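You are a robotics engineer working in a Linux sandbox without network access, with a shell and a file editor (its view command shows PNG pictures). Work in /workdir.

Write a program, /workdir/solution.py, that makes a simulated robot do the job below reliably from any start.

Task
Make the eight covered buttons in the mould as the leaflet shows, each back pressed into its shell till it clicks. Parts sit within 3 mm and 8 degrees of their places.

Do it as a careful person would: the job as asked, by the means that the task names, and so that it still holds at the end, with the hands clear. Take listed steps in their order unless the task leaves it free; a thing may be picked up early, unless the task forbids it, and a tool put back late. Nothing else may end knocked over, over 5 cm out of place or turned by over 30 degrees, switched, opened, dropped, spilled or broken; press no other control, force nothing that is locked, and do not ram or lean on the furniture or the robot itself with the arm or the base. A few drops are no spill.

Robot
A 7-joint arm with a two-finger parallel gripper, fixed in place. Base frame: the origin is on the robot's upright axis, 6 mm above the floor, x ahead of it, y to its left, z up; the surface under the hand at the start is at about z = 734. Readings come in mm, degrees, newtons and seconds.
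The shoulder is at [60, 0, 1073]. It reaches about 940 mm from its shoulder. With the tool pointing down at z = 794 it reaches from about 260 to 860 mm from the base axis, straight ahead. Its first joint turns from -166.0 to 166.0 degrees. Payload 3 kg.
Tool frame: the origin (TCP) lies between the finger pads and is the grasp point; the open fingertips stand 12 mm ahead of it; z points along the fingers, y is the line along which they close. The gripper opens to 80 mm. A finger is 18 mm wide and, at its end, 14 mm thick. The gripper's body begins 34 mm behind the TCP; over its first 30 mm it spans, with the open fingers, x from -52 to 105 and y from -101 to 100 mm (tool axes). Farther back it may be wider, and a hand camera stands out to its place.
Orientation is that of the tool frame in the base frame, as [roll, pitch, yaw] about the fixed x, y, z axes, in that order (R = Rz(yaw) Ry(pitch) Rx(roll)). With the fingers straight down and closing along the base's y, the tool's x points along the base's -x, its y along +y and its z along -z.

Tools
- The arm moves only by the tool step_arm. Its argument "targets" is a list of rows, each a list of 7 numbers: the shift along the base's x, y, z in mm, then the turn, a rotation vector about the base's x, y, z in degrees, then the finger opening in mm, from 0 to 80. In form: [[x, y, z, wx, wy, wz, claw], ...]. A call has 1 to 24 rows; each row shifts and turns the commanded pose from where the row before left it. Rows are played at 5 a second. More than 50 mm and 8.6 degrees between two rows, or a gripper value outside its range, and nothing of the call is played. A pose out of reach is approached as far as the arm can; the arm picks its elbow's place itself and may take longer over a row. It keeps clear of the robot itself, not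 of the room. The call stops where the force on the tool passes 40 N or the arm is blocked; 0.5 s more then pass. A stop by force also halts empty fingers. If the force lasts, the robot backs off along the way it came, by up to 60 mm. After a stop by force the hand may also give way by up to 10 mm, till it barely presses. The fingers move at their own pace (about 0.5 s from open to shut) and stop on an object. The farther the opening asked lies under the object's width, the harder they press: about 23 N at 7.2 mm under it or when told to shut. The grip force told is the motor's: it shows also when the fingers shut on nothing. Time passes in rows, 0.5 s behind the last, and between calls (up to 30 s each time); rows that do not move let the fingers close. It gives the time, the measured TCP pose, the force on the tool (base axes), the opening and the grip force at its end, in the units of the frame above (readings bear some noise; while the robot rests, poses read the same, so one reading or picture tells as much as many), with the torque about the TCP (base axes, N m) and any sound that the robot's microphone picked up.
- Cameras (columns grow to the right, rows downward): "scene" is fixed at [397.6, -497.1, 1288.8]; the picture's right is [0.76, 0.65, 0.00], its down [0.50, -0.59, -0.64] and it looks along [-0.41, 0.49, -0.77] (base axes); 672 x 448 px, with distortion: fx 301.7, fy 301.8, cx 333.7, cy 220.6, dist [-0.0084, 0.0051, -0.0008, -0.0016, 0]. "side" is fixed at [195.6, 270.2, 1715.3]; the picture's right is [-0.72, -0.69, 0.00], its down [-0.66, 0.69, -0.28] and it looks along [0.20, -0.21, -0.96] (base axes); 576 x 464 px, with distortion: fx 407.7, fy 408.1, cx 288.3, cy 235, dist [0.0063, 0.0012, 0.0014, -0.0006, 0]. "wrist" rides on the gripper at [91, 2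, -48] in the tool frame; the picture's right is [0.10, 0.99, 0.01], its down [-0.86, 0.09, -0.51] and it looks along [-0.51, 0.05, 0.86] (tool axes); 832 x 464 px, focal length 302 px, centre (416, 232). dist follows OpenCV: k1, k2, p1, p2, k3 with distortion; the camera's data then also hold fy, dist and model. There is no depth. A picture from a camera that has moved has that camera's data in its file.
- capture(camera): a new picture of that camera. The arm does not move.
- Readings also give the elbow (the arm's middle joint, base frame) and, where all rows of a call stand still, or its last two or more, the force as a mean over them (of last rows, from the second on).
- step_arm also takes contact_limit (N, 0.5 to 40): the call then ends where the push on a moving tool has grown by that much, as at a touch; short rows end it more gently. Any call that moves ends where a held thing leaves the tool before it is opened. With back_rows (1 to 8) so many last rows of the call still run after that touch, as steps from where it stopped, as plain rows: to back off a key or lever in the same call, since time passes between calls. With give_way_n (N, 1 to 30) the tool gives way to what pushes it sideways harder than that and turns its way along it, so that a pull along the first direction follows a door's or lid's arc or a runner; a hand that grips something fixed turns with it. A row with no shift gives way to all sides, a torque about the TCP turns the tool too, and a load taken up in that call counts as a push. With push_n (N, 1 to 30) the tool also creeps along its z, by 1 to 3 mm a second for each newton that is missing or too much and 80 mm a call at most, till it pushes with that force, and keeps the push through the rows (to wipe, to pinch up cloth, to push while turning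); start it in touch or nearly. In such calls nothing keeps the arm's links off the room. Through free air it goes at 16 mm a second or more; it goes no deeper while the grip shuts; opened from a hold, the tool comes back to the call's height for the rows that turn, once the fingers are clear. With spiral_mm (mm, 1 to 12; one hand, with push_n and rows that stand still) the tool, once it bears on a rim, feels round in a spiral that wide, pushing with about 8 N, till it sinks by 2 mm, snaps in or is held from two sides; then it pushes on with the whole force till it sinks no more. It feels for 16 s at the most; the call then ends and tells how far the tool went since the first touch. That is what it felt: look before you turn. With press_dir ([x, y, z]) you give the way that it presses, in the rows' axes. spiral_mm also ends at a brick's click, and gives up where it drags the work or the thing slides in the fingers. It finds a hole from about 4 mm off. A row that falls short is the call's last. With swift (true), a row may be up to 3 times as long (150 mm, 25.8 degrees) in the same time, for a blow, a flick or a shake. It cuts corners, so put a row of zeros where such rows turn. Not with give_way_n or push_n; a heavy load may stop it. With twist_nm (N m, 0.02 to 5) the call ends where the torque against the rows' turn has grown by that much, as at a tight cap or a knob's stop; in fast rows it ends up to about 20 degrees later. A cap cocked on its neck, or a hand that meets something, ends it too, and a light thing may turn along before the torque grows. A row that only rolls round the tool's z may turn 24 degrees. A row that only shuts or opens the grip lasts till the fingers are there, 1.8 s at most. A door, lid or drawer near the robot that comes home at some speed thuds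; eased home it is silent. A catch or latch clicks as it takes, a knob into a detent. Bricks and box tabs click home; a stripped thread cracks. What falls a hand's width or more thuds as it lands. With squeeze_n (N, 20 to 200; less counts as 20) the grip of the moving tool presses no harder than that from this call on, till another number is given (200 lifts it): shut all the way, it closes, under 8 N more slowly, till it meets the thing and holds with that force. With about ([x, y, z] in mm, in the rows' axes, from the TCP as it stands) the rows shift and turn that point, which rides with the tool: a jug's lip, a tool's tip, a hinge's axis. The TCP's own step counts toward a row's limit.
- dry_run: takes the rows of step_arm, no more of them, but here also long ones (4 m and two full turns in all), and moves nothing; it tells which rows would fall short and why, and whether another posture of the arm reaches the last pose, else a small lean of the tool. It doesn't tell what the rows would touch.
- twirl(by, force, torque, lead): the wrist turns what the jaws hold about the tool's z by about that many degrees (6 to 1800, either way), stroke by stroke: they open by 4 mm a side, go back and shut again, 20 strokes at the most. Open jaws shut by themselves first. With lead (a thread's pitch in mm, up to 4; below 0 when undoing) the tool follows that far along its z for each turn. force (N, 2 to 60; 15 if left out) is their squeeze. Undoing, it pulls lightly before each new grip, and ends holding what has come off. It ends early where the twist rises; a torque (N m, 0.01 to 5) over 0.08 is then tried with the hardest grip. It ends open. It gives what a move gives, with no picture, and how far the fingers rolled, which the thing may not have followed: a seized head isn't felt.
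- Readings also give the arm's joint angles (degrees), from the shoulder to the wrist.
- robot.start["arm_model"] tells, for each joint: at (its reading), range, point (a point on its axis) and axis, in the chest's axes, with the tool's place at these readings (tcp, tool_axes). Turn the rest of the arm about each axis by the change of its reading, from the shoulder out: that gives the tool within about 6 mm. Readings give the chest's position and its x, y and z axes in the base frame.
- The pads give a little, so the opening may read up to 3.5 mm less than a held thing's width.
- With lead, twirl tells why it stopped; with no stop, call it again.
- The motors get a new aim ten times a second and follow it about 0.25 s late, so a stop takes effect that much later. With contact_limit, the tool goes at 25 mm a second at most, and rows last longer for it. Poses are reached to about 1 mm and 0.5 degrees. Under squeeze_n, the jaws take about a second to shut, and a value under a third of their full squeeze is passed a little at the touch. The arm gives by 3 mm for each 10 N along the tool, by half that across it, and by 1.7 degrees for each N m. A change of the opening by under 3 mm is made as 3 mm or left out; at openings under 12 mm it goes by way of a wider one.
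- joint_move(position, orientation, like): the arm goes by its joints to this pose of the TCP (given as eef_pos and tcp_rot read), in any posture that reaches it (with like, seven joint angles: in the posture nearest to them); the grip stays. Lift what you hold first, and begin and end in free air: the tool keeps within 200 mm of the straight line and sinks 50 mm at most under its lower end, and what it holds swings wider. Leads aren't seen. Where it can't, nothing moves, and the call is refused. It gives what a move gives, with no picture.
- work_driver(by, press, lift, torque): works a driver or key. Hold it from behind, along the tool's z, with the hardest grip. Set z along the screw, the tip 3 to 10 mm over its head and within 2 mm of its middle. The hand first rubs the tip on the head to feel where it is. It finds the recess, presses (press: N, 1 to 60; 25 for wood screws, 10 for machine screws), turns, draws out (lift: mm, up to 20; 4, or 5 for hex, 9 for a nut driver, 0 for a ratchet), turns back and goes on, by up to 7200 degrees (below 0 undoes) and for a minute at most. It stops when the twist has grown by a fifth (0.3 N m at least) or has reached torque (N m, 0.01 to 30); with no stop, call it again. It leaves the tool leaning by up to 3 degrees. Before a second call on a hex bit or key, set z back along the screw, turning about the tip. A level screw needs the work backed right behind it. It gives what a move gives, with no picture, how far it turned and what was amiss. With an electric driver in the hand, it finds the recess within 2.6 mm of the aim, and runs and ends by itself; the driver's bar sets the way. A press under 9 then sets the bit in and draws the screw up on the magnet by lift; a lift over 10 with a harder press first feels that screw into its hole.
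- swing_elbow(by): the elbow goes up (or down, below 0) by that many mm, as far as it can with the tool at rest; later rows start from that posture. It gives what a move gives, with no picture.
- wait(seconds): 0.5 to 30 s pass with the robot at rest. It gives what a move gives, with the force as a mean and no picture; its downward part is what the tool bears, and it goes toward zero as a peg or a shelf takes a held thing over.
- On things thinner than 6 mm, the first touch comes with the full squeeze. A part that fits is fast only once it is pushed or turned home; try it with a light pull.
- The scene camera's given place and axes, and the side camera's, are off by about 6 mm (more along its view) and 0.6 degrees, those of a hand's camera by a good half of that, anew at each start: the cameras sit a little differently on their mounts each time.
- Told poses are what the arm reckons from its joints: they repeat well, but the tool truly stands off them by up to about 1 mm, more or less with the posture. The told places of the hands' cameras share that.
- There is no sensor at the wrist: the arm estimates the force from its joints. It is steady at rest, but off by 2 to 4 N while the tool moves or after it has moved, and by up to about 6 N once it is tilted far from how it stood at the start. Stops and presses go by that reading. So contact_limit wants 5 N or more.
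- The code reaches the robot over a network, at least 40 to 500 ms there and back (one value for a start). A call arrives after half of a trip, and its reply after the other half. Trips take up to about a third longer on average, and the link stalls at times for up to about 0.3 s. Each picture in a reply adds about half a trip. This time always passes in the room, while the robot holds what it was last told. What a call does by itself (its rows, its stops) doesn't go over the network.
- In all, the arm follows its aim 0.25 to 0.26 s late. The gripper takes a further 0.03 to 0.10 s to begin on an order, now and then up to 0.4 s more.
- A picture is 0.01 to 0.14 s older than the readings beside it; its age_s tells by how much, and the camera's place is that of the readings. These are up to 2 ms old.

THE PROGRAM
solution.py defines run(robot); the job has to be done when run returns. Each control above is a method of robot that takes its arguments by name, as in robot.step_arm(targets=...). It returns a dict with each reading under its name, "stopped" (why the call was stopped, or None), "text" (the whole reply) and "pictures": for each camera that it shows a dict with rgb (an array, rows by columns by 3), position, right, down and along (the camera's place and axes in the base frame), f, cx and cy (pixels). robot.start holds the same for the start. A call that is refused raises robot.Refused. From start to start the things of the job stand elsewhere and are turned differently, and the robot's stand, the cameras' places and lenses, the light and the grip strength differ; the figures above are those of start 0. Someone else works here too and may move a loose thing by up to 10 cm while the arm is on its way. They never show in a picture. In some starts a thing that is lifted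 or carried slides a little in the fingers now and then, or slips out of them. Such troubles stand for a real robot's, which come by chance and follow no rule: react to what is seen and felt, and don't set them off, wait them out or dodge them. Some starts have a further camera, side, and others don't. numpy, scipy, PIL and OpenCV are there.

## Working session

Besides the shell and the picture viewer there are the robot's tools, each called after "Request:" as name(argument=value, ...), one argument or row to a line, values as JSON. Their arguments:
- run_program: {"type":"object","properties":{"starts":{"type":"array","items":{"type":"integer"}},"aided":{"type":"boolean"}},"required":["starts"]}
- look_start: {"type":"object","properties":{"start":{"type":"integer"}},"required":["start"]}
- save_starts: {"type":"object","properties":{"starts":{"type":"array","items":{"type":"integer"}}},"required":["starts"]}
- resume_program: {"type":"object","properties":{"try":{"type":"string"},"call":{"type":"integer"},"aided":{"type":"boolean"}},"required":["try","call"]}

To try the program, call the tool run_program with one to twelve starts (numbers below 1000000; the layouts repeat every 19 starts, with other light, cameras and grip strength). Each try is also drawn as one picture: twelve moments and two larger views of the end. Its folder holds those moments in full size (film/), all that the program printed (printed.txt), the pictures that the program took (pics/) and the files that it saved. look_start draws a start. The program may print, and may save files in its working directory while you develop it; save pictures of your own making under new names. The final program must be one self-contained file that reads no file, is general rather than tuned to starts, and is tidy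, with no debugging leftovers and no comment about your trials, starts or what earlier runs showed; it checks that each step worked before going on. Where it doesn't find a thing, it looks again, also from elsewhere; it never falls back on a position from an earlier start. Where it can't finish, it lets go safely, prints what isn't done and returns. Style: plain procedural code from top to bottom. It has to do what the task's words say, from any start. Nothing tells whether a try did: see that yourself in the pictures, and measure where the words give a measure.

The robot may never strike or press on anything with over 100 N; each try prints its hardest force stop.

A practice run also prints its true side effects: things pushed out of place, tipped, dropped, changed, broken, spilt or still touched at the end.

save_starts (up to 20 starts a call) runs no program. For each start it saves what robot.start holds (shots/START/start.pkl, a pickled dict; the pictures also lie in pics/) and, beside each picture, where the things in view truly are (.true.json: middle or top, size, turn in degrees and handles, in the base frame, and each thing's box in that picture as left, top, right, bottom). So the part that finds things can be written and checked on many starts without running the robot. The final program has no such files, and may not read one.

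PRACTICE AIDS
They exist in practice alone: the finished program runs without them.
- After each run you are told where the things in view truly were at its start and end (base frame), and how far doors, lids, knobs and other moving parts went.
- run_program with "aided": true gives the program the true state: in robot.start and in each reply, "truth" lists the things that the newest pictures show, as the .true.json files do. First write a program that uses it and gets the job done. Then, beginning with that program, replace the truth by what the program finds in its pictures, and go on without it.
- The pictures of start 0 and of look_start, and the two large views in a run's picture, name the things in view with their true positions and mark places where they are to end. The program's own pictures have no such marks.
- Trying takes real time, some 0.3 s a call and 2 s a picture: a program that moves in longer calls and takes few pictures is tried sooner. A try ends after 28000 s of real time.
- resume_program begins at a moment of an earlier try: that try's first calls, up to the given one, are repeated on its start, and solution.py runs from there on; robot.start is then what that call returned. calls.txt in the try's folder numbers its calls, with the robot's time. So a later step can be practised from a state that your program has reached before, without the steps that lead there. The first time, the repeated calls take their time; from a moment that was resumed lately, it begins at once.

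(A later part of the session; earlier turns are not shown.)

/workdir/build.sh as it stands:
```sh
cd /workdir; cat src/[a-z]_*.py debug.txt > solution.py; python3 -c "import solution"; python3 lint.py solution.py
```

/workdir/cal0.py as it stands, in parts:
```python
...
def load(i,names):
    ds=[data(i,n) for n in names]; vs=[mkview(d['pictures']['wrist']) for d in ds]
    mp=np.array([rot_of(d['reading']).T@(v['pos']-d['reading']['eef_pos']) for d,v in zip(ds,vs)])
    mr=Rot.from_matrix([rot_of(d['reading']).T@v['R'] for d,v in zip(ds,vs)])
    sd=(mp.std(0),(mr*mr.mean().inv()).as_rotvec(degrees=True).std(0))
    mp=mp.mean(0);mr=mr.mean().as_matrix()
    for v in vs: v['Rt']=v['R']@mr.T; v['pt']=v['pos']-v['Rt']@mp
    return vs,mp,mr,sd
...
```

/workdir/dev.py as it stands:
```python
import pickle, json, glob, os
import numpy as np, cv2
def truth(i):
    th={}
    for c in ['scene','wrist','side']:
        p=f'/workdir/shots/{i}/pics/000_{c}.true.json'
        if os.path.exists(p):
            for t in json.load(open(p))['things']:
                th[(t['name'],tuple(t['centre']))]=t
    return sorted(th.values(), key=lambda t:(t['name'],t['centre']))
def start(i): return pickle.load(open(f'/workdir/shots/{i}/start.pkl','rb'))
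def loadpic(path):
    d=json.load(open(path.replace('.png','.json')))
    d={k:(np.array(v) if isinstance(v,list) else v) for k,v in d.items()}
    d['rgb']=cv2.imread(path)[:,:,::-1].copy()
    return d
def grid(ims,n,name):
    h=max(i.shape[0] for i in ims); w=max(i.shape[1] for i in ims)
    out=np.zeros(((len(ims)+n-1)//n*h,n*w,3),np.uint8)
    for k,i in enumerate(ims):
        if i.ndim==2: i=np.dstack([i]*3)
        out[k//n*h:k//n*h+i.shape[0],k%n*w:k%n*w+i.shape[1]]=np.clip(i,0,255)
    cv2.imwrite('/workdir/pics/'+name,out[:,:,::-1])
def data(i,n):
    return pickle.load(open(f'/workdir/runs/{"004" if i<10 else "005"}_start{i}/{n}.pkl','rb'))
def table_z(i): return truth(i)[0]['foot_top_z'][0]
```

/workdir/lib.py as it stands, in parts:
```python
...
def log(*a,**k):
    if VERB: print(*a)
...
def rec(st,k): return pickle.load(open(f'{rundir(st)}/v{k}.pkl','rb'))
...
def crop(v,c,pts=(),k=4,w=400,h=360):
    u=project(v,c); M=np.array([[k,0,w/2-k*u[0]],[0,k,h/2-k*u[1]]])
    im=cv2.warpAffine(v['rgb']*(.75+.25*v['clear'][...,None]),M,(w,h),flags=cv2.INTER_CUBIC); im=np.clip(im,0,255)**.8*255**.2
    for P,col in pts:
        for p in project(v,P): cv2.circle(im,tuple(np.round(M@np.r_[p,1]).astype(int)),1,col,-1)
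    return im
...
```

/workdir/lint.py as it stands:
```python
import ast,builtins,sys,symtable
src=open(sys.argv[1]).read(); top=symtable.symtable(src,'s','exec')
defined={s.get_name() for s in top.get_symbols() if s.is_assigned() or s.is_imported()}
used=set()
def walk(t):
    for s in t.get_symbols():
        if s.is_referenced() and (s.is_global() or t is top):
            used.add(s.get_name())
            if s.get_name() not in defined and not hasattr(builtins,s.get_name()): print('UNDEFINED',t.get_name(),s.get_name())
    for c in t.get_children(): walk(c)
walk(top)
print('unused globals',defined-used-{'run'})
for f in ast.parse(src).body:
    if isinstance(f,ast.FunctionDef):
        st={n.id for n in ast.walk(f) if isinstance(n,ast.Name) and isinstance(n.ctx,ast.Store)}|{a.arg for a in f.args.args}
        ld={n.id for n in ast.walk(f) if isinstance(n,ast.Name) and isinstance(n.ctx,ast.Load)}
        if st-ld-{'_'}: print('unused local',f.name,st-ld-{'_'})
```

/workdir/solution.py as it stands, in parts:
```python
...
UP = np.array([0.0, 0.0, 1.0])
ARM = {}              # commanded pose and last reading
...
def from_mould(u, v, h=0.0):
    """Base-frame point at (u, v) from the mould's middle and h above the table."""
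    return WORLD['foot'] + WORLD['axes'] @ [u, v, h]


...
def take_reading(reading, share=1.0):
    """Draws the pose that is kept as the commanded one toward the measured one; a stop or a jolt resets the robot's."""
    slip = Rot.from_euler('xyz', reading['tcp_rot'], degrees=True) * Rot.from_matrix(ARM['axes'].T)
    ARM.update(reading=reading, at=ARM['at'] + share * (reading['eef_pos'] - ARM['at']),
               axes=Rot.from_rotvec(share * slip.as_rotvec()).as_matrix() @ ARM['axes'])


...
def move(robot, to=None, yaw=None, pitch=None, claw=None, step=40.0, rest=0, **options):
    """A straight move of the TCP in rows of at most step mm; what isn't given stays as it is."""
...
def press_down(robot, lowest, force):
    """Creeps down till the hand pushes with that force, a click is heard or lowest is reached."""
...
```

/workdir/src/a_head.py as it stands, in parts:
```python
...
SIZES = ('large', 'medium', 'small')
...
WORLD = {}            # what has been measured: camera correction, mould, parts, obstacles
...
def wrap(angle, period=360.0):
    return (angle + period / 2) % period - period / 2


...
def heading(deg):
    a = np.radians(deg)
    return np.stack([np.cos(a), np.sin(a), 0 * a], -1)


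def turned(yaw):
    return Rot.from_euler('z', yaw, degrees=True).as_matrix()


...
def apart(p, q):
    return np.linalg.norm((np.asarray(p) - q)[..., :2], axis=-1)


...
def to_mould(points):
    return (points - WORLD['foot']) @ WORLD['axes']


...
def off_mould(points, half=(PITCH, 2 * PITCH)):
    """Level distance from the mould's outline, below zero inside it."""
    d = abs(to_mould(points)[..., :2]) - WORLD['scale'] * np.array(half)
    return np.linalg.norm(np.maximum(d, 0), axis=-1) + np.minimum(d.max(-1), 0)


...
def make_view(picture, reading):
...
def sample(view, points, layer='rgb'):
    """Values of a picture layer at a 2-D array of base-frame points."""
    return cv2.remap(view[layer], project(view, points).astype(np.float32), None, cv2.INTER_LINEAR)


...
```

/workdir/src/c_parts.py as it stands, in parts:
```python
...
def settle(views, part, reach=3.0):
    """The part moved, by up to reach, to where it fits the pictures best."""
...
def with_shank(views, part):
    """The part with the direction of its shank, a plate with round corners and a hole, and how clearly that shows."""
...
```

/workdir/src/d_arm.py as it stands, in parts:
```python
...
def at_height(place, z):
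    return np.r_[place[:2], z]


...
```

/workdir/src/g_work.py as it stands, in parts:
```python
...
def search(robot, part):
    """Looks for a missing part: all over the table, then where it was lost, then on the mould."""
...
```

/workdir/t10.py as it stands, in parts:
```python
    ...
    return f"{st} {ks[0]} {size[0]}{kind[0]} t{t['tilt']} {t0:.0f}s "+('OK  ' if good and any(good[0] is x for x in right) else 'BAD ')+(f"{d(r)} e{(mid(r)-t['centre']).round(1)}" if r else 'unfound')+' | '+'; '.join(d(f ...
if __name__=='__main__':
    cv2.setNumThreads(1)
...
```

View /workdir/pics/t.png

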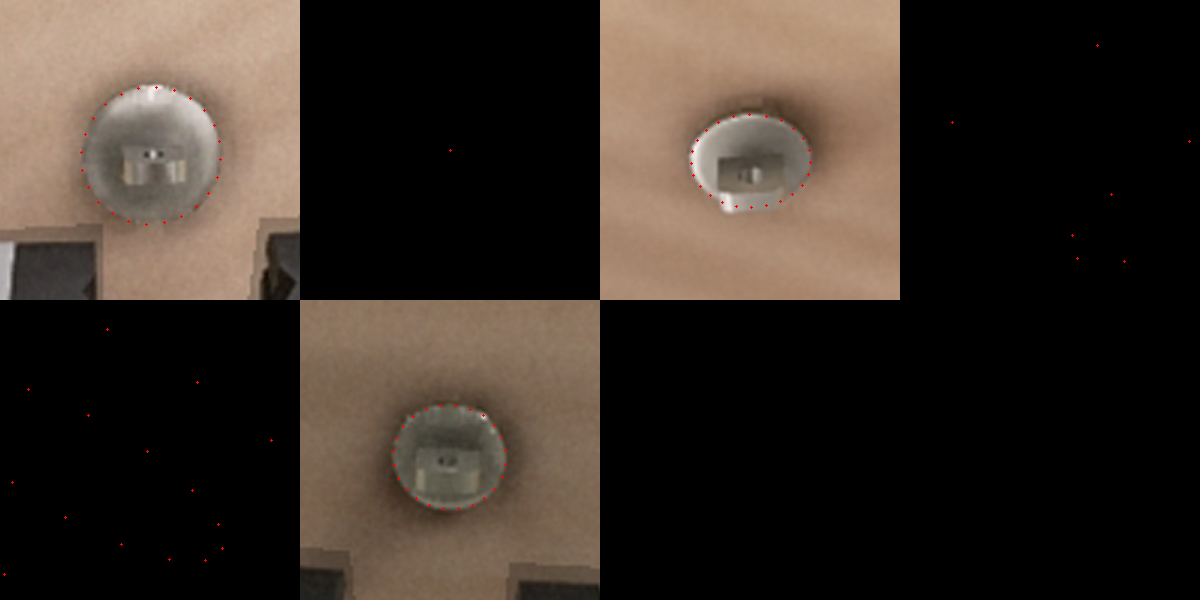

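```bash
cd /workdir && cat > t17.py <<'EOF'
from lib import *
import glob,sys,re,collections
T_,F_=collections.defaultdict(list),[]
ims=[]
for d in sorted(glob.glob('runs/*_start*')):
    n=len(glob.glob(d+'/v*.pkl'))
    if n<40 or int(d[5:8])<int(sys.argv[1]) or int(d[5:8])==15: continue
    L=open(d+'/log.txt').read().split('\n'); k=0
    ld=lambda k: pickle.load(open(f'{d}/v{k}.pkl','rb'))
    for i,l in enumerate(L):
        if ' picture ' in l: k=int(l.split()[-1]); continue
        P=[]
        if ' near [' in l:
            for m in re.finditer(r"\('(\w+) (\w+)', array\(\[(.*?)\]\), (\S+), array\(.*?\), ([\d.]+), (.*?)\)",l): P.append((m[1],m[2],np.array(m[3].split(','),float),float(m[5]),m[6][6:]))
            src='near'; ks=[k]
        elif ' stock ' in l:
            m=re.search(r"stock (\w+) (\d) \[(.*?)\] \[.*?\] \S+ ([\d.]+) (.*)",l); P=[(SIZES[int(m[2])],m[1],np.array(m[3].split(),float),float(m[4]),m[5])]; src='stock'; ks=range(k-9,k-3) if k<20 else range(k-5,k+1)
        if not P: continue
        R=[ld(j) for j in ks]; TT=[t for r in R for t in r['truth'] or []]
        if not TT: continue
        WORLD.clear(); WORLD.update(ld(min(k+1,n))['world'])
        for size,kind,at,sc,dbg in P:
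            t=min(TT,key=lambda t:apart(t['centre'],at))
            if apart(t['centre'],at)<5 and t['name']==f'{size} button {kind}': T_[src,kind].append((sc,*to_mould(at)[:2]))
            else:
                print(d[5:],k,src,size,kind,to_mould(at).round()[:2],sc,dbg,'|',t['name'],t['tilt'],apart(t['centre'],at).round())
                vs=[make_view(dict(r['pic'],rgb=cv2.imdecode(r['pic']['rgb'],1)),r['reading']) for r in R]
                v=min(vs,key=lambda v:apart(v['pos'],at)+1000*(sample(v,at[None,None],'clear')[0,0]<1))
                ims.append(crop(v,at,[(at[None],(255,0,0))],w=200,h=200,k=2))
for k,v in T_.items(): v=np.array(v); print(k,len(v),np.percentile(v[:,0],[0,.5,2,10,50]),v[:,1:].min(0),v[:,1:].max(0))
grid(ims[-24:],6,'t.png')
EOF
python3 t17.py 13
```

```text
014_start110 15 near small back [160. 165.] 0.36 [1.  , 0.99, 0.94, 0.5 ] | large button shell 0 86.0
014_start110 18 near medium shell [-139.  -68.] 0.39 [2.05, 0.67, 0.25, 0.94] | large button back 0 14.0
014_start110 21 near large back [ 179. -173.] 0.51 [0.7 , 0.91, 0.53, 1.  ] | medium button back 0 1.0
014_start110 27 near large back [-148.  -60.] 0.41 [1.03, 0.94, 0.52, 0.94] | large button back 0 5.0
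014_start110 41 near small back [-258.  362.] 0.36 [1.07, 0.92, 0.68, 0.71] | large button back 0 121.0
014_start116 28 near large back [ 111. -125.] 0.48 [1.17, 0.98, 0.66, 1.  ] | medium button back 0 2.0
014_start116 56 near small back [-256.   41.] 0.39 [1.  , 0.98, 1.03, 0.81] | medium button back 0 144.0
014_start116 58 near small shell [ 169. -158.] 0.38 [1.85, 0.87, 0.43, 0.69] | medium button back 0 67.0
014_start116 60 near small back [-205. -367.] 0.38 [1.15, 0.97, 0.57, 0.64] | small button back 0 107.0
014_start120 12 near small back [221.  83.] 0.41 [0.98, 0.97, 0.71, 0.4 ] | large button shell 0 81.0
014_start120 12 near small back [217. 150.] 0.41 [1.03, 0.97, 0.77, 0.4 ] | large button shell 0 84.0
014_start120 34 near small shell [ -55. -156.] 0.41 [1.9 , 0.65, 0.39, 1.  ] | medium button back 0 11.0
014_start120 47 near small back [ 240. -151.] 0.4 [1.  , 0.98, 0.81, 0.57] | large button back 0 118.0
014_start122 12 near small shell [217. 232.] 0.36 [1.61, 0.96, 0.53, 0.64] | large button shell 0 79.0
014_start122 41 near small back [-131. -368.] 0.4 [1.06, 0.96, 0.57, 0.43] | large button back 0 99.0
014_start122 42 near large back [-155. -222.] 0.5 [1.1 , 0.86, 0.4 , 1.  ] | medium button back 0 3.0
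014_start122 53 near small back [ 192. -134.] 0.42 [1.  , 0.96, 0.81, 0.43] | medium button back 0 97.0
017_start130 12 near small back [  72. -316.] 0.47 [1.16, 0.97, 0.68, 1.  ] | medium button back 0 5.0
017_start130 54 near small back [-59. -74.] 0.49 [1.02, 1.  , 0.97, 0.  ] | large button shell 42 8.0
017_start130 68 near small back [-59. -75.] 0.48 [1.02, 1.  , 0.94, 0.  ] | large button shell 42 8.0
017_start130 91 near medium back [-134.  105.] 0.46 [1.05, 0.96, 0.57, 1.  ] | large button back 0 7.0
017_start131 34 near medium back [189.  37.] 0.43 [1.01, 0.99, 1.01, 0.44] | medium button shell 0 105.0
017_start131 60 near large back [ -40. -189.] 0.48 [1.04, 0.98, 0.95, 1.  ] | large button back 0 6.0
017_start131 61 near medium shell [  -5. -126.] 0.42 [2.11, 0.67, 0.36, 0.75] | large button shell 1 49.0
017_start131 66 near large back [-102.  344.] 0.48 [0.96, 0.94, 0.69, 0.96] | medium button back 0 2.0
017_start131 79 stock large back [108.  39.] 0.44 [1.21 0.94 1.05 0.98] | medium button back 139 2.0
017_start131 97 stock small back [103.  41.] 0.42 [1.   0.98 1.26 0.8 ] | medium button back 139 3.0
017_start131 117 near large back [108.  39.] 0.55 [1.  , 0.98, 1.29, 1.  ] | medium button back 139 3.0
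017_start131 117 near medium back [185.  47.] 0.49 [1.1 , 0.99, 0.94, 0.57] | medium button back 139 81.0
017_start131 117 near medium back [178. 110.] 0.41 [1.29, 0.99, 0.84, 0.57] | medium button back 139 101.0
017_start131 118 near medium back [-144. -371.] 0.47 [1.  , 0.92, 0.79, 0.57] | small button back 0 76.0
017_start131 118 near large back [-206. -374.] 0.43 [1.02, 0.94, 0.81, 0.54] | small button back 0 103.0
017_start131 134 near medium back [188.  13.] 0.45 [1.02, 0.98, 0.95, 0.5 ] | medium button back 139 88.0
017_start131 134 near small back [183.  71.] 0.4 [1.04, 0.98, 0.96, 0.47] | medium button back 139 85.0
017_start131 135 near large back [106.  44.] 0.55 [1.  , 0.94, 1.29, 1.  ] | medium button back 139 5.0
017_start131 143 near large back [104.  45.] 0.56 [1.  , 0.93, 1.28, 1.  ] | medium button back 139 6.0
017_start131 143 near medium back [183.  80.] 0.45 [1.27, 0.98, 0.77, 0.57] | medium button back 139 90.0
017_start132 84 near large back [  13. -222.] 0.45 [1.03, 0.88, 0.74, 1.  ] | medium button back 0 2.0
017_start132 120 stock small back [-106.  -15.] 0.42 [0.97 0.98 1.21 0.9 ] | medium button back 139 4.0
017_start133 16 near large back [-155.  203.] 0.45 [0.82, 0.88, 0.57, 0.92] | medium button back 0 3.0
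017_start133 40 near medium back [ 22. 170.] 0.49 [0.86, 0.88, 0.7 , 1.  ] | small button back 0 1.0
019_start134 42 near small back [ -18. -223.] 0.41 [1.15, 0.93, 0.62, 0.83] | medium button back 0 6.0
019_start134 53 near small back [251. 156.] 0.53 [0.97, 0.99, 0.93, 0.6 ] | medium button back 0 78.0
019_start135 11 stock medium back [  23. -565.] 0.41 [0.97 0.89 0.48 0.42] | small button back 0 303.0
019_start135 52 near large back [-164.   36.] 0.53 [0.88, 0.89, 0.53, 1.  ] | medium button back 0 1.0
019_start135 53 near medium back [ 197. -117.] 0.48 [1.03, 0.96, 0.94, 0.43] | medium button back 0 85.0
019_start135 53 near medium shell [ 171. -156.] 0.41 [2.03, 0.68, 0.39, 0.93] | medium button back 0 67.0
019_start136 15 near small shell [  88. -200.] 0.41 [2.02, 0.67, 0.43, 1.  ] | large button back 0 14.0
019_start137 12 near small back [  78. -367.] 0.46 [0.99, 0.98, 0.41, 0.47] | large button shell 0 93.0
019_start137 24 near medium back [-173.  -41.] 0.49 [0.97, 0.88, 0.4 , 1.  ] | small button back 0 2.0
019_start138 50 near large back [  17. -279.] 0.52 [0.72, 0.98, 0.75, 1.  ] | medium button back 0 3.0
019_start138 54 near small back [  -7. -368.] 0.41 [0.96, 0.97, 0.39, 0.46] | medium button back 0 92.0
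019_start138 54 near small back [  40. -368.] 0.4 [1.02, 0.98, 0.48, 0.46] | medium button back 0 94.0
019_start139 46 near small back [ 232. -101.] 0.41 [1.  , 0.98, 0.82, 0.43] | large button back 0 110.0
019_start140 18 near small back [-125. -146.] 0.47 [1.2 , 0.93, 0.73, 1.  ] | medium button back 0 7.0
019_start140 45 near small back [195. 142.] 0.42 [1.02, 0.94, 1.02, 0.47] | large button back 0 78.0
019_start140 45 near small back [193. 163.] 0.42 [1.04, 0.95, 0.99, 0.5 ] | large button back 0 78.0
019_start141 40 near small back [-235. -367.] 0.58 [1.29, 0.98, 0.48, 1.  ] | large button back 0 152.0
019_start141 40 near medium back [ -55. -370.] 0.41 [1.03, 0.99, 0.6 , 0.4 ] | medium button back 0 109.0
019_start141 68 near medium back [-120. -155.] 0.55 [0.89, 0.92, 0.36, 1.  ] | small button back 0 1.0
019_start141 104 near small back [ -59. -100.] 0.47  | large button shell 0 36.0
019_start141 105 near small back [-60. -96.] 0.48  | large button back 6 37.0
019_start141 106 near small back [-59. -95.] 0.49  | large button back 6 36.0
019_start141 111 near small back [-60. -93.] 0.46  | large button back 11 38.0
019_start141 112 near small back [-59. -94.] 0.45  | large button back 11 37.0
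019_start141 113 near small back [-58. -94.] 0.47  | large button back 11 36.0
019_start141 114 near small back [-57. -93.] 0.5  | large button back 11 34.0
019_start141 115 near small back [-57. -93.] 0.52  | large button back 11 34.0
019_start141 116 near small back [-56. -93.] 0.53  | large button back 12 34.0
019_start141 117 near small back [-54. -90.] 0.52  | large button back 13 32.0
('stock', 'shell') 283 [0.4  0.4  0.41 0.65 0.75] [-217.56 -308.28] [174.43 328.42]
('stock', 'back') 411 [0.4  0.47 0.5  0.56 0.67] [-210.09 -343.86] [181.28 345.4 ]
('near', 'shell') 237 [0.45 0.6  0.62 0.67 0.75] [-217.51 -308.39] [156.36 328.29]
('near', 'back') 444 [0.38 0.46 0.49 0.53 0.74] [-210.05 -343.42] [180.32 345.3 ]
```

View /workdir/pics/t.png

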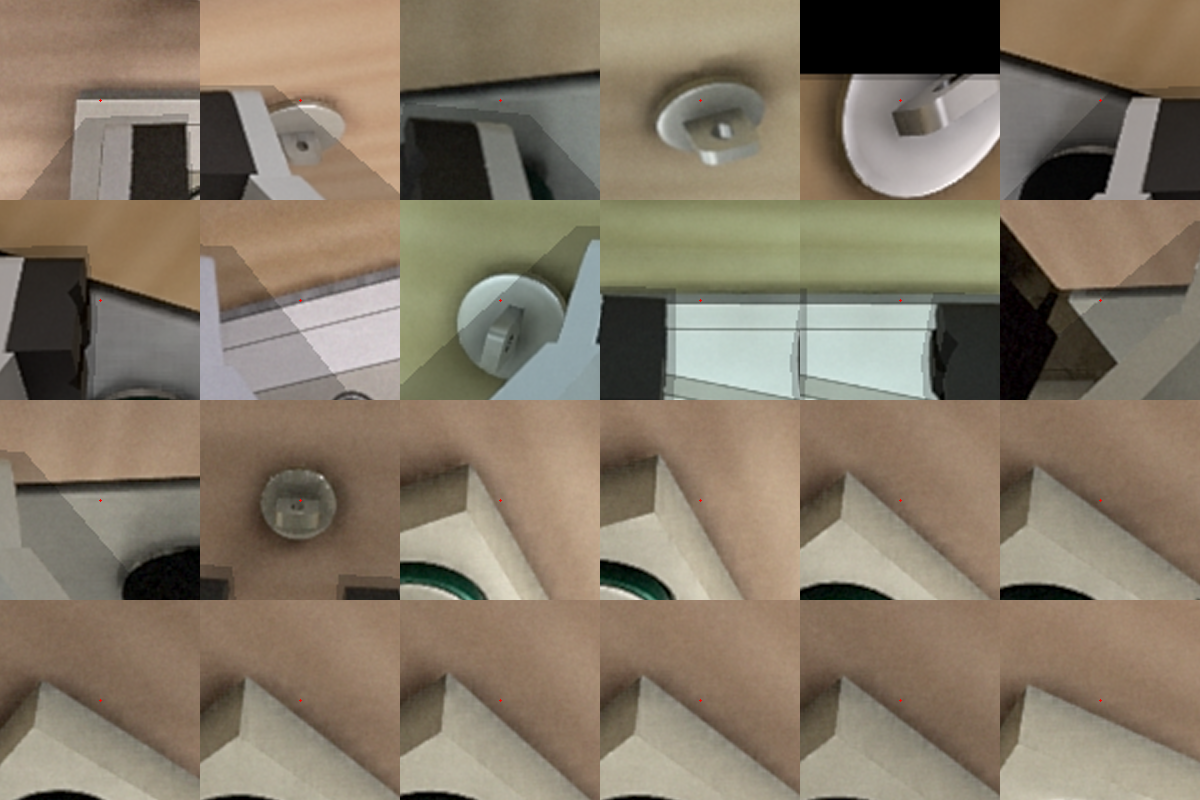

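```bash
cd /workdir && awk '$1>=505 && $1<=530 || $1>=577 && $1<=592 || $1>=668 && $1<=681' runs/019_start141/log.txt | grep -v "stock\|near" | sed "s/{'stop[^}]*}//" | cut -c1-150; python3 - <<'EOF'
from lib import *
st=141; last={}
for k in range(50,80):
    r=rec(st,k)
    for t in r['truth']:
        if t['name']=='small button back' and t['centre'][0]<400 and str(t) not in last: last[str(t)]=1; print(k,round(r['reading']['time']),t['centre'],t['tilt'],t['yaw'])
EOF
grep -c "left the tool" runs/01*/log.txt | grep -v ":0"
```

```text
505    move [ 407.4  -99.6  959.3 -257.    21.9] 13.7 e [-0.2  0.6  0.1] [-0.6, -1.7, -1.1] 13.7  
508    move [435.5 124.2 959.3   5.6  -8. ] 13.7 e [-0.1 -0.3  0.4] [0.2, 0.4, -0.7] 13.7  
510 ELBOW [-57.9, 8.7, 38.8, 157.8, -83.5, 23.8, -42.7] [18.0, -16.2, 0.4, 154.8, -0.2, 41.3, 13.0] [435.2 123.9 959.2   5.5  -0.1] [435.49 124.18 959
512    move [435.5 124.2 812.3   5.6   0. ] 13.7 e [0.4 0.1 0. ] [-0.8, 0.3, 1.1] 13.7  
512 plan {'pose': array([407.4, -99.7, 762.1, -77. ,   0. ]), 'width': 12.0, 'direct': True, 'cost': 2.2, 'gap': 20, 'room': 84.7}
515    move [407.4 -99.7 812.3 -77.    0. ] 12.0 e [ 0.1  0.4 -0.1] [1.3, 0.8, 0.0] 13.7  
515    picture 55
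515 plan {'pose': array([407.7, -99.8, 762.1, 282. ,   0. ]), 'width': 12.0, 'direct': True, 'cost': -17.8, 'gap': 20, 'room': 84.5}
517    move [407.7 -99.8 780.1 282.    0. ] 12.0 e [ 0.1  0.4 -0.6] [0.1, 0.2, 1.0] 13.7  
519    move [407.7 -99.8 762.1 -78.   -0. ] 12.0 e [ 0.3 -0.2  0.5] [0.0, -0.1, 0.2] 13.7  
520    move [407.7 -99.8 762.1 -78.   -0. ] 0.0 e [ 0.3 -0.1  0.6] [-0.1, 0.0, 0.1] 2.9  
522    move [407.7 -99.8 812.3 -78.   -0. ] 0.0 e [0.2 0.3 0.5] [0.5, 1.0, -0.6] 2.9  
527    move [460.  154.  812.3  95.6   0. ] 0.0 e [0.6 0.3 0.2] [-0.1, -0.1, 0.4] 2.7  
527    picture 56
527 in hand medium back [3.  0.5 0. ] 0.62 0.5 hang [ 0.17 -0.   18.4 ]
527 ASIDE True 2.7
528    move [ 460.1  154.1  812.3 -264.5   -0.1] 0.0 e [0.4 0.  0.2] [0.3, 1.1, 1.0] 2.7  
530    move [ 469.6  288.3  812.3 -251.4   -0. ] 0.0 e [ 0.   0.2 -0.3] [1.3, -0.5, 1.1] 2.7  
581    move [265.2 -25.8 812.3 320.   32. ] 17.0 e [0.4 0.1 0. ] [1.0, 0.5, 1.0] 16.9  
581    picture 59
581 plan {'pose': array([265. , -25.8, 765. , 323. ,  32. ]), 'width': 15.8, 'direct': False, 'cost': 170.4, 'gap': 20, 'room': -20.8}
584    move [265.  -25.8 783.  323.   32. ] 15.8 e [-0.1  0.6  0.3] [0.9, 0.0, -0.1] 16.9  
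586    move [265.  -25.8 765.  -37.   32. ] 15.8 e [0.  0.2 0.3] [1.1, 0.5, 0.5] 16.9  
587    move [265.  -25.7 765.  -37.   32. ] 0.0 e [-0.1  0.1  0.3] [1.2, 0.3, 1.1] 2.7  
588    move [265.  -25.7 812.3 -37.   32. ] 0.0 e [-0.1  0.   0.1] [0.3, 0.7, 0.4] 2.7  
588 ASIDE False 2.7
589    move [265.  -25.7 812.3 -37.1  32. ] 0.0 e [ 0.  -0.1  0.3] [0.4, 0.5, 0.2] 2.7  
590    move [394.4 -70.8 812.3 -41.7  32. ] 0.0 e [-106.    37.4    0.4] [0.5, 1.8, 0.9] 0.0  STOP stopped in row 2: the held thing left the tool; the
590 LOST small back
590 LOST small back
590 plan {'pose': array([470.9, -57.3, 762.1,  22. ,   0. ]), 'width': 12.0, 'direct': True, 'cost': 0.3, 'gap': 20, 'room': 63.6}
669    move [395.7 120.3 812.3   5.6   0. ] 80.0 e [0.4 0.1 0.1] [0.3, 0.0, 0.0] 79.9  
669 plan {'pose': array([330.6, -41.4, 764.6, 360. ,  22. ]), 'width': 21, 'direct': False, 'cost': 37.8, 'gap': 20, 'room': 24.8}
671    move [330.6 -41.4 812.3 360.   22. ] 21.0 e [-0.2  0.   0. ] [0.8, 0.5, 0.1] 21.6  
671    picture 75
671 plan {'pose': array([331.1, -41.6, 764.6, 365. ,  22. ]), 'width': 21, 'direct': False, 'cost': 19.3, 'gap': 20, 'room': 27.2}
673    move [331.1 -41.6 782.6 365.   22. ] 21.0 e [0.5 0.3 0.2] [-0.1, -0.4, 0.0] 21.6  
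675    move [331.1 -41.6 764.6   5.   22. ] 21.0 e [0.3 0.4 0.4] [1.0, 0.0, 0.7] 21.6  
676    move [331.1 -41.6 764.6   5.   22. ] 0.0 e [0.2 0.4 0.5] [1.4, 0.0, 0.7] 10.4  
678    move [331.1 -41.6 812.3   5.   22. ] 0.0 e [-0.2  0.2  0.1] [1.0, 0.4, -0.9] 10.4  
678 ASIDE False 10.4
678    move [331.  -41.6 812.3   5.   22. ] 0.0 e [-0.   0.2  0.1] [1.0, 0.4, -0.9] 10.4  
680    move [394.4 -70.8 812.3   2.   22. ] 0.0 e [-3.6  1.6  0. ] [0.5, 0.1, 0.0] 0.0  STOP stopped in row 3: the held thing left the tool; the comma
680 LOST small back
680 LOST small back
680 SEARCH small back
50 393 [263.0, -24.0, 751.0] 0 158.0
60 593 [330.0, -42.0, 751.0] 0 91.0
76 682 [355.0, -39.0, 750.0] 131 -126.0
runs/013_start121/log.txt:1
runs/015_start126/log.txt:1
runs/015_start127/log.txt:3
runs/015_start128/log.txt:3
runs/015_start129/log.txt:1
runs/019_start141/log.txt:2
```

```bash
cd /workdir && cat > t18.py <<'EOF'
import glob,re,collections,numpy as np,sys
C=collections.defaultdict(lambda:[0,0])
for d in sorted(glob.glob('runs/*_start*')):
    if int(d[5:8])<int(sys.argv[1]): continue
    try: L=open(d+'/log.txt').read().split('\n')
    except: continue
    key=None
    for i,l in enumerate(L):
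        if '=====' in l: kind=l.split()[2]
        elif ' plan {' in l:
            plan=np.array(re.search(r'array\(\[(.*?)\]',l).group(1).split(','),float); w=float(re.search(r"'width': ([\d.]+)",l)[1])
            if ' near ' in L[i-1] and ' move' in L[i+2]:
                key=('shell' if w>26 else 'ends' if w>20.9 else 'flats',plan[4]); C[key][0]+=1
        elif 'INJECTED' in l: key=None
        elif 'LOST' in l and key:
            C[key][1]+=1; print(d,l,key,L[i-1][-150:-60]); key=None
        elif 'ASIDE True' in l and 'in hand' in L[i-1]: print('   slide',d,L[i-1][:60])
for k in sorted(C): print(k,C[k])
EOF
python3 t18.py 11
```

```text
runs/013_start121 374 LOST ('flats', np.float64(0.0)) the tool; the commanded pose is now the measured one'} STOP stopped in row 4: the held thi
runs/015_start126 203 LOST large shell ('shell', np.float64(22.0)) the tool; the commanded pose is now the measured one'} STOP stopped in row 3: the held thi
   slide runs/015_start126 243 in hand large shell [2.5 1.5 0. ] 0.44 0.33 hang [-0.55 
runs/015_start126 1193 LOST medium back ('ends', np.float64(0.0)) 1193    move [ 348.6 -369.8  765.7 
runs/015_start126 1747 LOST medium back ('ends', np.float64(0.0)) 1747    move [ 338.3 -363.3  764.9 
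runs/015_start126 1824 LOST medium back ('ends', np.float64(32.0)) 1824    move [ 349.3 -313.   796
runs/015_start126 2656 LOST small back ('ends', np.float64(32.0)) 2656    move [ 466.9 -237.7  794.9 
runs/015_start126 2772 LOST small back ('ends', np.float64(32.0)) 2772    move [ 455.6 -215.2  794.8 
runs/015_start126 2852 LOST small back ('ends', np.float64(22.0)) 2852    move [ 452.3 -134.3  78
   slide runs/015_start126 3252 in hand medium back [-3.25 -1.    0.  ] 0.68 0.38 hang 
runs/015_start126 3704 LOST small back ('ends', np.float64(22.0)) 3704    move [ 478.  -218.4  795.2 
runs/015_start126 3813 LOST small back ('ends', np.float64(22.0)) 3813    move [ 471.2 -236.5  795.6
runs/015_start126 3890 LOST small back ('ends', np.float64(32.0)) 3890    move [ 460.9 -210.5  796.3
runs/015_start126 4109 LOST small back ('ends', np.float64(22.0)) 4109    move [ 374.1 -233.4  795.9 
runs/015_start127 174 LOST large shell ('shell', np.float64(0.0)) 174    move [ 424.8 -226.   816.9  
runs/015_start127 948 LOST large back ('flats', np.float64(0.0)) the tool; the commanded pose is now the measured one'} STOP stopped in row 3: the held thi
runs/015_start127 1339 LOST medium back ('ends', np.float64(22.0)) 1339    move [ 549.  -117.   790.8 
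runs/015_start127 1418 LOST medium back ('ends', np.float64(22.0)) 1418    move [ 545.9 -123.4  794.1
runs/015_start127 1493 LOST medium back ('ends', np.float64(-10.0)) 1493    move [ 543.7 -120.4  791
runs/015_start127 1566 LOST medium back ('ends', np.float64(22.0)) 1566    move [ 554.9 -111.9  791.3 
runs/015_start127 1641 LOST medium back ('ends', np.float64(22.0)) 1641    move [ 552.5 -121.9  791.  -
runs/015_start127 1798 LOST medium back ('ends', np.float64(0.0)) 1798    move [ 454.3 -176.7  782.1
runs/015_start127 1882 LOST medium back ('ends', np.float64(-10.0)) 1882    move [ 459.  -180.9  783.5 
runs/015_start127 1961 LOST medium back ('ends', np.float64(0.0)) 1961    move [ 454.2 -182.2  780.9
runs/015_start127 2298 LOST medium back ('flats', np.float64(0.0)) 2298    move [ 454.4 -179.5  779.6
runs/015_start128 952 LOST large back ('ends', np.float64(12.0)) 952    move [ 483.   352.   774
runs/015_start128 1029 LOST large back ('ends', np.float64(12.0)) 1029    move [ 482.8  352.3  774.7 
runs/015_start128 1104 LOST large back ('ends', np.float64(0.0)) 1104    move [485.5 354.1 
runs/015_start128 1331 LOST large back ('ends', np.float64(12.0)) 1331    move [ 483.1  351.7  774.7 
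runs/015_start128 1558 LOST large back ('ends', np.float64(12.0)) 1558    move [ 483.   351.9  775.1
runs/015_start128 1799 LOST small back ('flats', np.float64(0.0)) the tool; the commanded pose is now the measured one'} STOP stopped in row 3: the held thi
runs/015_start128 2063 LOST small shell ('shell', np.float64(12.0)) the tool; the commanded pose is now the measured one'} STOP stopped in row 3: the held thi
runs/015_start128 2697 LOST large back ('ends', np.float64(0.0)) 2697    move [414.8 291.2 781.3 
runs/015_start128 2767 LOST large back ('ends', np.float64(0.0)) 2767    move [414.8 291.4 781.
runs/015_start128 2841 LOST large back ('ends', np.float64(0.0)) 2841    move [ 413.4  290.6  781
runs/015_start129 1696 LOST medium back ('flats', np.float64(0.0)) the tool; the commanded pose is now the measured one'} STOP stopped in row 3: the held thi
runs/015_start129 2217 LOST medium shell ('shell', np.float64(-10.0)) 2217    move [498.7  76.1 784.
runs/015_start129 2544 LOST medium back ('flats', np.float64(0.0)) 2544    move [502.9 133.8 7
runs/019_start137 505 LOST small back ('ends', np.float64(32.0)) 505    move [312.3  27.2 766.1
   slide runs/019_start141 527 in hand medium back [3.  0.5 0. ] 0.62 0.5 hang [ 0.17 -
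runs/019_start141 590 LOST small back ('flats', np.float64(32.0)) the tool; the commanded pose is now the measured one'} STOP stopped in row 2: the held thi
runs/019_start141 680 LOST small back ('ends', np.float64(22.0)) the tool; the commanded pose is now the measured one'} STOP stopped in row 3: the held thi
('ends', np.float64(-10.0)) [24, 2]
('ends', np.float64(0.0)) [77, 8]
('ends', np.float64(12.0)) [13, 4]
('ends', np.float64(22.0)) [13, 9]
('ends', np.float64(32.0)) [11, 5]
('flats', np.float64(-10.0)) [11, 0]
('flats', np.float64(0.0)) [337, 6]
('flats', np.float64(12.0)) [1, 0]
('flats', np.float64(22.0)) [2, 0]
('flats', np.float64(32.0)) [7, 1]
('shell', np.float64(-10.0)) [18, 1]
('shell', np.float64(0.0)) [349, 1]
('shell', np.float64(12.0)) [7, 1]
('shell', np.float64(22.0)) [5, 1]
('shell', np.float64(32.0)) [1, 0]
```

```bash
cd /workdir && cat > t19.py <<'EOF'
from lib import *
import glob,re
for d in sorted(glob.glob('runs/*_start*')):
    if int(d[5:8])<11: continue
    try: L=open(d+'/log.txt').read().split('\n')
    except: continue
    ld=lambda k: pickle.load(open(f'{d}/v{k}.pkl','rb'))
    for i,l in enumerate(L):
        if ' picture ' in l: k=int(l.split()[-1])
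        elif 'left the tool' in l:
            nxt=' '.join(L[i+1:i+9]); m=re.search(r'LOST (\w+) (shell|back)',nxt)
            if not m: print(d,l[:60],'?'); continue
            name=f'{m[1]} button {m[2]}'
            before={tuple(t['centre']) for j in range(1,k+1) for t in ld(j)['truth'] if t['name']==name}
            after={(tuple(t['centre']),t['tilt']) for j in range(k+1,k+8) for t in ld(j)['truth'] if t['name']==name and min(np.linalg.norm(np.array(t['centre'])-b) for b in before)>3}
            WORLD.update(ld(k)['world'])
            print(d,l.split()[0],name,'INJ' if 'INJECTED' in nxt else '',[(to_mould(np.array(c)).round(),t) for c,t in after])
EOF
python3 t19.py
```

```text
runs/013_start121 374    move [472.4 148.9 811.6  87.1   0. ] 0.0 e [-51.7 -80 ?
runs/015_start126 203 large button shell  [(array([  9., 199.,   5.]), 0)]
runs/015_start127 174 large button shell  [(array([-71., -80.,   5.]), 0)]
runs/015_start127 948 large button back  []
runs/015_start127 1115 medium button back INJ [(array([   2., -141.,    6.]), 139)]
runs/015_start128 449 medium button shell INJ [(array([ 15., 144.,   6.]), 10)]
runs/015_start128 1799 small button back  [(array([-180.,   -5.,    6.]), 0)]
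runs/015_start128 2063 small button shell  [(array([-111.,   31.,    5.]), 0)]
runs/015_start129 1696 medium button back  []
runs/019_start141 590 small button back  [(array([-121., -155.,    7.]), 0), (array([-28.,  28.,  57.]), 0), (array([-28.,  28.,  27.]), 0)]
runs/019_start141 680 small button back  [(array([ -96., -155.,    6.]), 131)]
```

```bash
cd /workdir && cat > t20.py <<'EOF'
from lib import *
import glob,sys,re,collections
from multiprocessing import Pool
def one(d):
    out=[]
    L=open(d+'/log.txt').read().split('\n'); k=0
    for i,l in enumerate(L):
        if ' picture ' in l: k=int(l.split()[-1])
        elif ' plan {' in l: plan=np.array(re.search(r'array\(\[(.*?)\]',l).group(1).split(','),float)
        elif ' near [' in l:
            r=pickle.load(open(f'{d}/v{k}.pkl','rb')); WORLD.clear(); WORLD.update(r['world'])
            t=min(r['truth'],key=lambda t:apart(t['centre'],plan[:3]),default=None)
            if not t or apart(t['centre'],plan[:3])>6 or t['tilt']>3 or off_mould(plan[:3])<0: continue
            v=make_view(dict(r['pic'],rgb=cv2.imdecode(r['pic']['rgb'],1)),r['reading'])
            size,_,kind=t['name'].split(); p=dict(kind=kind,size=SIZES.index(size),at=at_height(plan[:3],WORLD['foot'][2]),lean=np.zeros(3))
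            f=with_shank([v],settle([v],p,7.5))
            g=with_shank([v],settle([v],dict(p,at=f['at']+14*heading(k*50.)),7.5)); h=with_shank([v],settle([v],dict(p,at=f['at']-42*heading(plan[3])),7.5))
            out.append((kind=='back',p['size'],plan[4],f['score'],f['shank'],*((np.array(t['centre'])-f['at'])@turned(plan[3]))[:2],wrap(f['yaw']-t['yaw'],180),g['score'],g['shank'],h['score'],h['shank'],int(d[-3:]),k))
    return out
if __name__=='__main__':
    cv2.setNumThreads(1)
    D=[d for d in sorted(glob.glob('runs/*_start*')) if int(d[5:8]) in (13,14,17,19) and len(glob.glob(d+'/v*.pkl'))>40]
    with Pool(2) as p: A=np.array(sum(p.map(one,D),[]))
    np.save('hover.npy',A)
    for b in (0,1):
        B=A[A[:,0]==b]; P=[0,1,5,50,95,99,100]; print('back' if b else 'shell',len(B))
        for n,c in zip('score shank dx dy dyaw off14 off14shank bare bareshank'.split(),range(3,12)): print('  ',n,np.percentile(B[:,c],P))
    B=A[A[:,0]==1]; print(B[np.argsort(B[:,3])[:6]]); print(B[np.argsort(B[:,4])[:6]]); print(B[np.argsort(-abs(B[:,7]))[:6]])
EOF
OMP_NUM_THREADS=1 python3 t20.py; awk '$1>=495 && $1<=507' runs/019_start137/log.txt | cut -c1-200
```

```text
shell 229
   score [0.62 0.63 0.66 0.75 0.8  0.8  0.82]
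   shank [0. 0. 0. 0. 0. 0. 0.]
   dx [-1.21 -1.11 -0.75  0.01  0.8   1.05  1.38]
   dy [-1.36 -1.08 -0.69  0.1   0.82  1.08  1.37]
   dyaw [-89.   -88.   -85.    10.    84.    87.16  89.  ]
   off14 [0.25 0.25 0.27 0.32 0.4  0.43 0.48]
   off14shank [0. 0. 0. 0. 0. 0. 0.]
   bare [0.   0.11 0.13 0.16 0.24 0.37 0.68]
   bareshank [0. 0. 0. 0. 0. 0. 0.]
back 340
   score [0.52 0.58 0.64 0.78 0.85 0.86 0.87]
   shank [0.27 0.3  0.34 0.43 0.54 0.57 0.6 ]
   dx [-1.47 -1.1  -0.79 -0.03  0.74  0.97  1.16]
   dy [-1.58 -1.03 -0.85 -0.03  0.73  0.98  1.29]
   dyaw [-11.    -7.    -3.05   0.     4.05  10.22  74.  ]
   off14 [0.18 0.21 0.24 0.34 0.43 0.47 0.48]
   off14shank [0.13 0.17 0.19 0.26 0.36 0.42 0.47]
   bare [0.1  0.11 0.13 0.17 0.22 0.26 0.37]
   bareshank [0.   0.08 0.09 0.13 0.23 0.31 0.35]
[[  1.     1.    32.     0.52   0.35   0.4    0.08   3.     0.34   0.26   0.15   0.12 135.    52.  ]
 [  1.     2.    32.     0.54   0.4    0.12   0.64  -2.     0.38   0.43   0.19   0.12 137.    69.  ]
 [  1.     2.    32.     0.57   0.37   0.38   0.32  -6.     0.29   0.36   0.17   0.12 141.    59.  ]
 [  1.     1.    32.     0.57   0.45   0.43   0.     1.     0.47   0.29   0.18   0.12 135.    62.  ]
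 [  1.     2.     0.     0.6    0.49  -1.43  -0.67   3.     0.38   0.29   0.18   0.15 135.    70.  ]
 [  1.     2.     0.     0.61   0.56   0.46  -0.    -3.     0.39   0.31   0.19   0.17 135.    67.  ]]
[[  1.     1.    32.     0.65   0.27   0.18  -0.     1.     0.37   0.37   0.16   0.13 122.    49.  ]
 [  1.     0.     0.     0.69   0.3   -0.31  -0.3   73.     0.47   0.25   0.17   0.21 131.    65.  ]
 [  1.     1.     0.     0.71   0.3    0.68  -0.01  -2.     0.35   0.26   0.15   0.13 137.    53.  ]
 [  1.     0.     0.     0.79   0.3    0.29   0.75  -3.     0.23   0.36   0.15   0.15 120.    45.  ]
 [  1.     0.     0.     0.85   0.3    0.9   -0.46  -3.     0.31   0.27   0.18   0.11 118.    43.  ]
 [  1.     2.    32.     0.64   0.3    0.01   0.32   2.     0.4    0.28   0.17   0.1  122.    58.  ]]
[[  1.     1.     0.     0.81   0.3    0.04   0.58  74.     0.39   0.25   0.18   0.13 140.    49.  ]
 [  1.     0.     0.     0.69   0.3   -0.31  -0.3   73.     0.47   0.25   0.17   0.21 131.    65.  ]
 [  1.     1.     0.     0.74   0.31   0.41   0.29  71.     0.36   0.25   0.14   0.09 133.    70.  ]
 [  1.     1.     0.     0.81   0.45   0.12  -0.33  11.     0.27   0.3    0.16   0.14 133.    69.  ]
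 [  1.     0.   -10.     0.87   0.45  -0.75   0.29 -11.     0.29   0.16   0.17   0.09 116.    38.  ]
 [  1.     1.     0.     0.85   0.43  -0.09  -0.24   9.     0.27   0.29   0.15   0.09 116.    54.  ]]
500    move [309.5  26.  813.3 393.   32. ] 21.0 e [ 0.4  0.2 -0.1] [2.1, -0.4, 0.6] 20.9  
500    picture 59
500 near [('small back', array([309.69,  25.67, 745.34]), 96.0, array([0., 0., 0.]), 0.62, array([0.66, 0.99, 0.56, 1.  ]))]
500 plan {'pose': array([312.3,  27.2, 766.1, 391. ,  32. ]), 'width': 21, 'direct': False, 'cost': 88.0, 'gap': 20, 'room': -9.8}
502    move [312.3  27.2 784.1 391.   32. ] 21.0 e [ 0.1  0.3 -0.1] [1.8, -0.7, 0.7] 20.9  
504    move [312.3  27.2 766.1  31.   32. ] 21.0 e [0.  0.1 0.1] [0.8, -1.9, 0.3] 20.9  
505    move [312.3  27.2 766.1  31.   32. ] 0.0 e [-0.1  0.1  0.3] [-0.2, -1.8, 1.7] 0.0  
505 LOST small back
506    move [312.3  27.2 766.1  31.   32. ] 21.0 e [ 0.1  0.1 -0.2] [0.4, -1.7, 0.9] 21.1  
506 MISSED
507    move [312.3  27.2 813.3  31.   32. ] 21.0 e [-0.7  0.3 -0. ] [0.6, -2.1, -0.6] 21.1  
507 plan {'pose': array([641.1, 229.4, 763.1, 381. ,   0. ]), 'width': 15.8, 'direct': True, 'cost': 16.3, 'gap': 20, 'room': 3.7}
```

```bash
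cd /workdir && sh build.sh; cat >> solution.py <<'EOF'

def run(robot):
    ARM.update(at=np.zeros(3), axes=np.eye(3), claw=13.9, held=None)
    WORLD.update(pickle.load(open('/workdir/runs/017_start131/v62.pkl','rb'))['world'], room=np.full((621,621),99.))
    take_reading(robot.start)
    spot=from_mould(-50,-260)
    for pitch in (0,-10,12,22,32,45,55):
        move(robot,spot+68*UP,WORLD['yaw']+(0 if pitch<40 else 180),pitch,claw=10)
        h=9*abs(np.sin(np.radians(pitch)))+12*np.cos(np.radians(pitch))
        move(robot,spot+(h+5)*UP,step=5,contact_limit=8)
        f0=move(robot,rest=2)['wrist_force'][2]
        t=press_down(robot,spot[2]+h-8,4)
        print(pitch,round(h,1),round(t['z']-spot[2],1),t['firm'],ARM['reading']['tcp_rot'],ARM['reading']['joint angles'])
        move(robot,spot+68*UP)
EOF
```

```text
unused globals set()
```

Request:
resume_program(
  try="017_start131",
  call=304,
)

```text
start 131: the program ran to its end; ended at 602 s after 66 calls; force stops 0; side effects: none; picture: runs/020_start131/film.png
truly, at the start (base frame, mm): large button shell middle [271.0, 270.0, 736.0], turned -57.0 degrees; medium button shell middle [564.0, -200.0, 736.0], turned -62.0 degrees; large button shell middle [306.0, 313.0, 736.0], turned -103.0 degrees; small button shell middle [386.0, -187.0, 736.0], turned -103.0 degrees; medium button shell middle [529.0, 342.0, 736.0], turned 104.0 degrees; small button shell middle [366.0, -43.0, 736.0], turned 165.0 degrees; medium button shell middle [590.0, -49.0, 736.0], turned -109.0 degrees; large button shell middle [592.0, 389.0, 736.0], turned -92.0 degrees; large button back middle [509.0, 393.0, 738.0], turned 81.0 degrees; medium button back middle [405.0, 281.0, 738.0],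 turned -105.0 degrees; large button back middle [336.0, -110.0, 738.0], turned -73.0 degrees; small button back middle [317.0, -206.0, 738.0], turned 97.0 degrees; medium button back middle [563.0, -243.0, 738.0], turned 134.0 degrees; small button back middle [350.0, 282.0, 738.0], turned 45.0 degrees; medium button back middle [381.0, 433.0, 738.0], turned -136.0 degrees; large button back middle [425.0, -102.0, 738.0], turned 65.0 degrees
truly, at the end (base frame, mm): large button shell middle [499.0, 164.0, 749.0], turned 170.0 degrees; medium button shell middle [440.0, 57.0, 749.0], turned -129.0 degrees; large button shell middle [494.0, 55.0, 749.0], turned 115.0 degrees; small button shell middle [442.0, 112.0, 749.0], turned -60.0 degrees; medium button shell middle [497.0, 110.0, 749.0], turned -140.0 degrees; small button shell middle [492.0, 0.0, 749.0], turned 108.0 degrees; medium button shell middle [445.0, 167.0, 749.0], turned -81.0 degrees; large button shell middle [438.0, 0.0, 750.0], turned -14.0 degrees; large button back middle [509.0, 393.0, 738.0], turned 81.0 degrees; medium button back middle [405.0, 281.0, 738.0], turned -105.0 degrees; large button back middle [437.0, 1.0, 759.0], turned -92.0 degrees; small button back middle [317.0, -206.0, 738.0], turned 97.0 degrees; medium button back middle [563.0, -243.0, 738.0], turned 134.0 degrees; small button back middle [350.0, 282.0, 738.0], turned 45.0 degrees; medium button back middle [381.0, 433.0, 738.0], turned -136.0 degrees; large button back middle [425.0, -102.0, 738.0], turned 65.0 degrees
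0 12.0 12.1 True [-180.0, 0.0, 177.4] [-46.3, 24.9, 10.2, 151.0, -44.0, 6.2, 9.4]
-10 13.4 13.4 True [180.0, 10.2, 177.5] [-33.3, 26.4, -3.1, 156.1, -32.8, -13.0, -0.8]
12 13.6 13.6 True [180.0, -11.8, 177.4] [-55.2, 26.2, 23.2, 145.6, -39.3, 25.8, 7.2]
22 14.5 14.5 True [-179.9, -22.2, 177.3] [-54.8, 29.0, 26.4, 139.4, -35.3, 40.8, 5.8]
32 14.9 14.9 True [-180.0, -31.9, 177.9] [-52.5, 32.9, 27.1, 132.6, -33.2, 54.1, 5.2]
45 14.8 14.5 True [179.9, -45.2, -2.4] [-128.5, 77.7, 51.6, 146.9, -163.7, 23.7, -118.5]
55 14.3 31.2 False [179.8, -55.2, -2.2] [-144.6, 94.3, 46.4, 147.7, -163.9, 21.2, -140.7]
```

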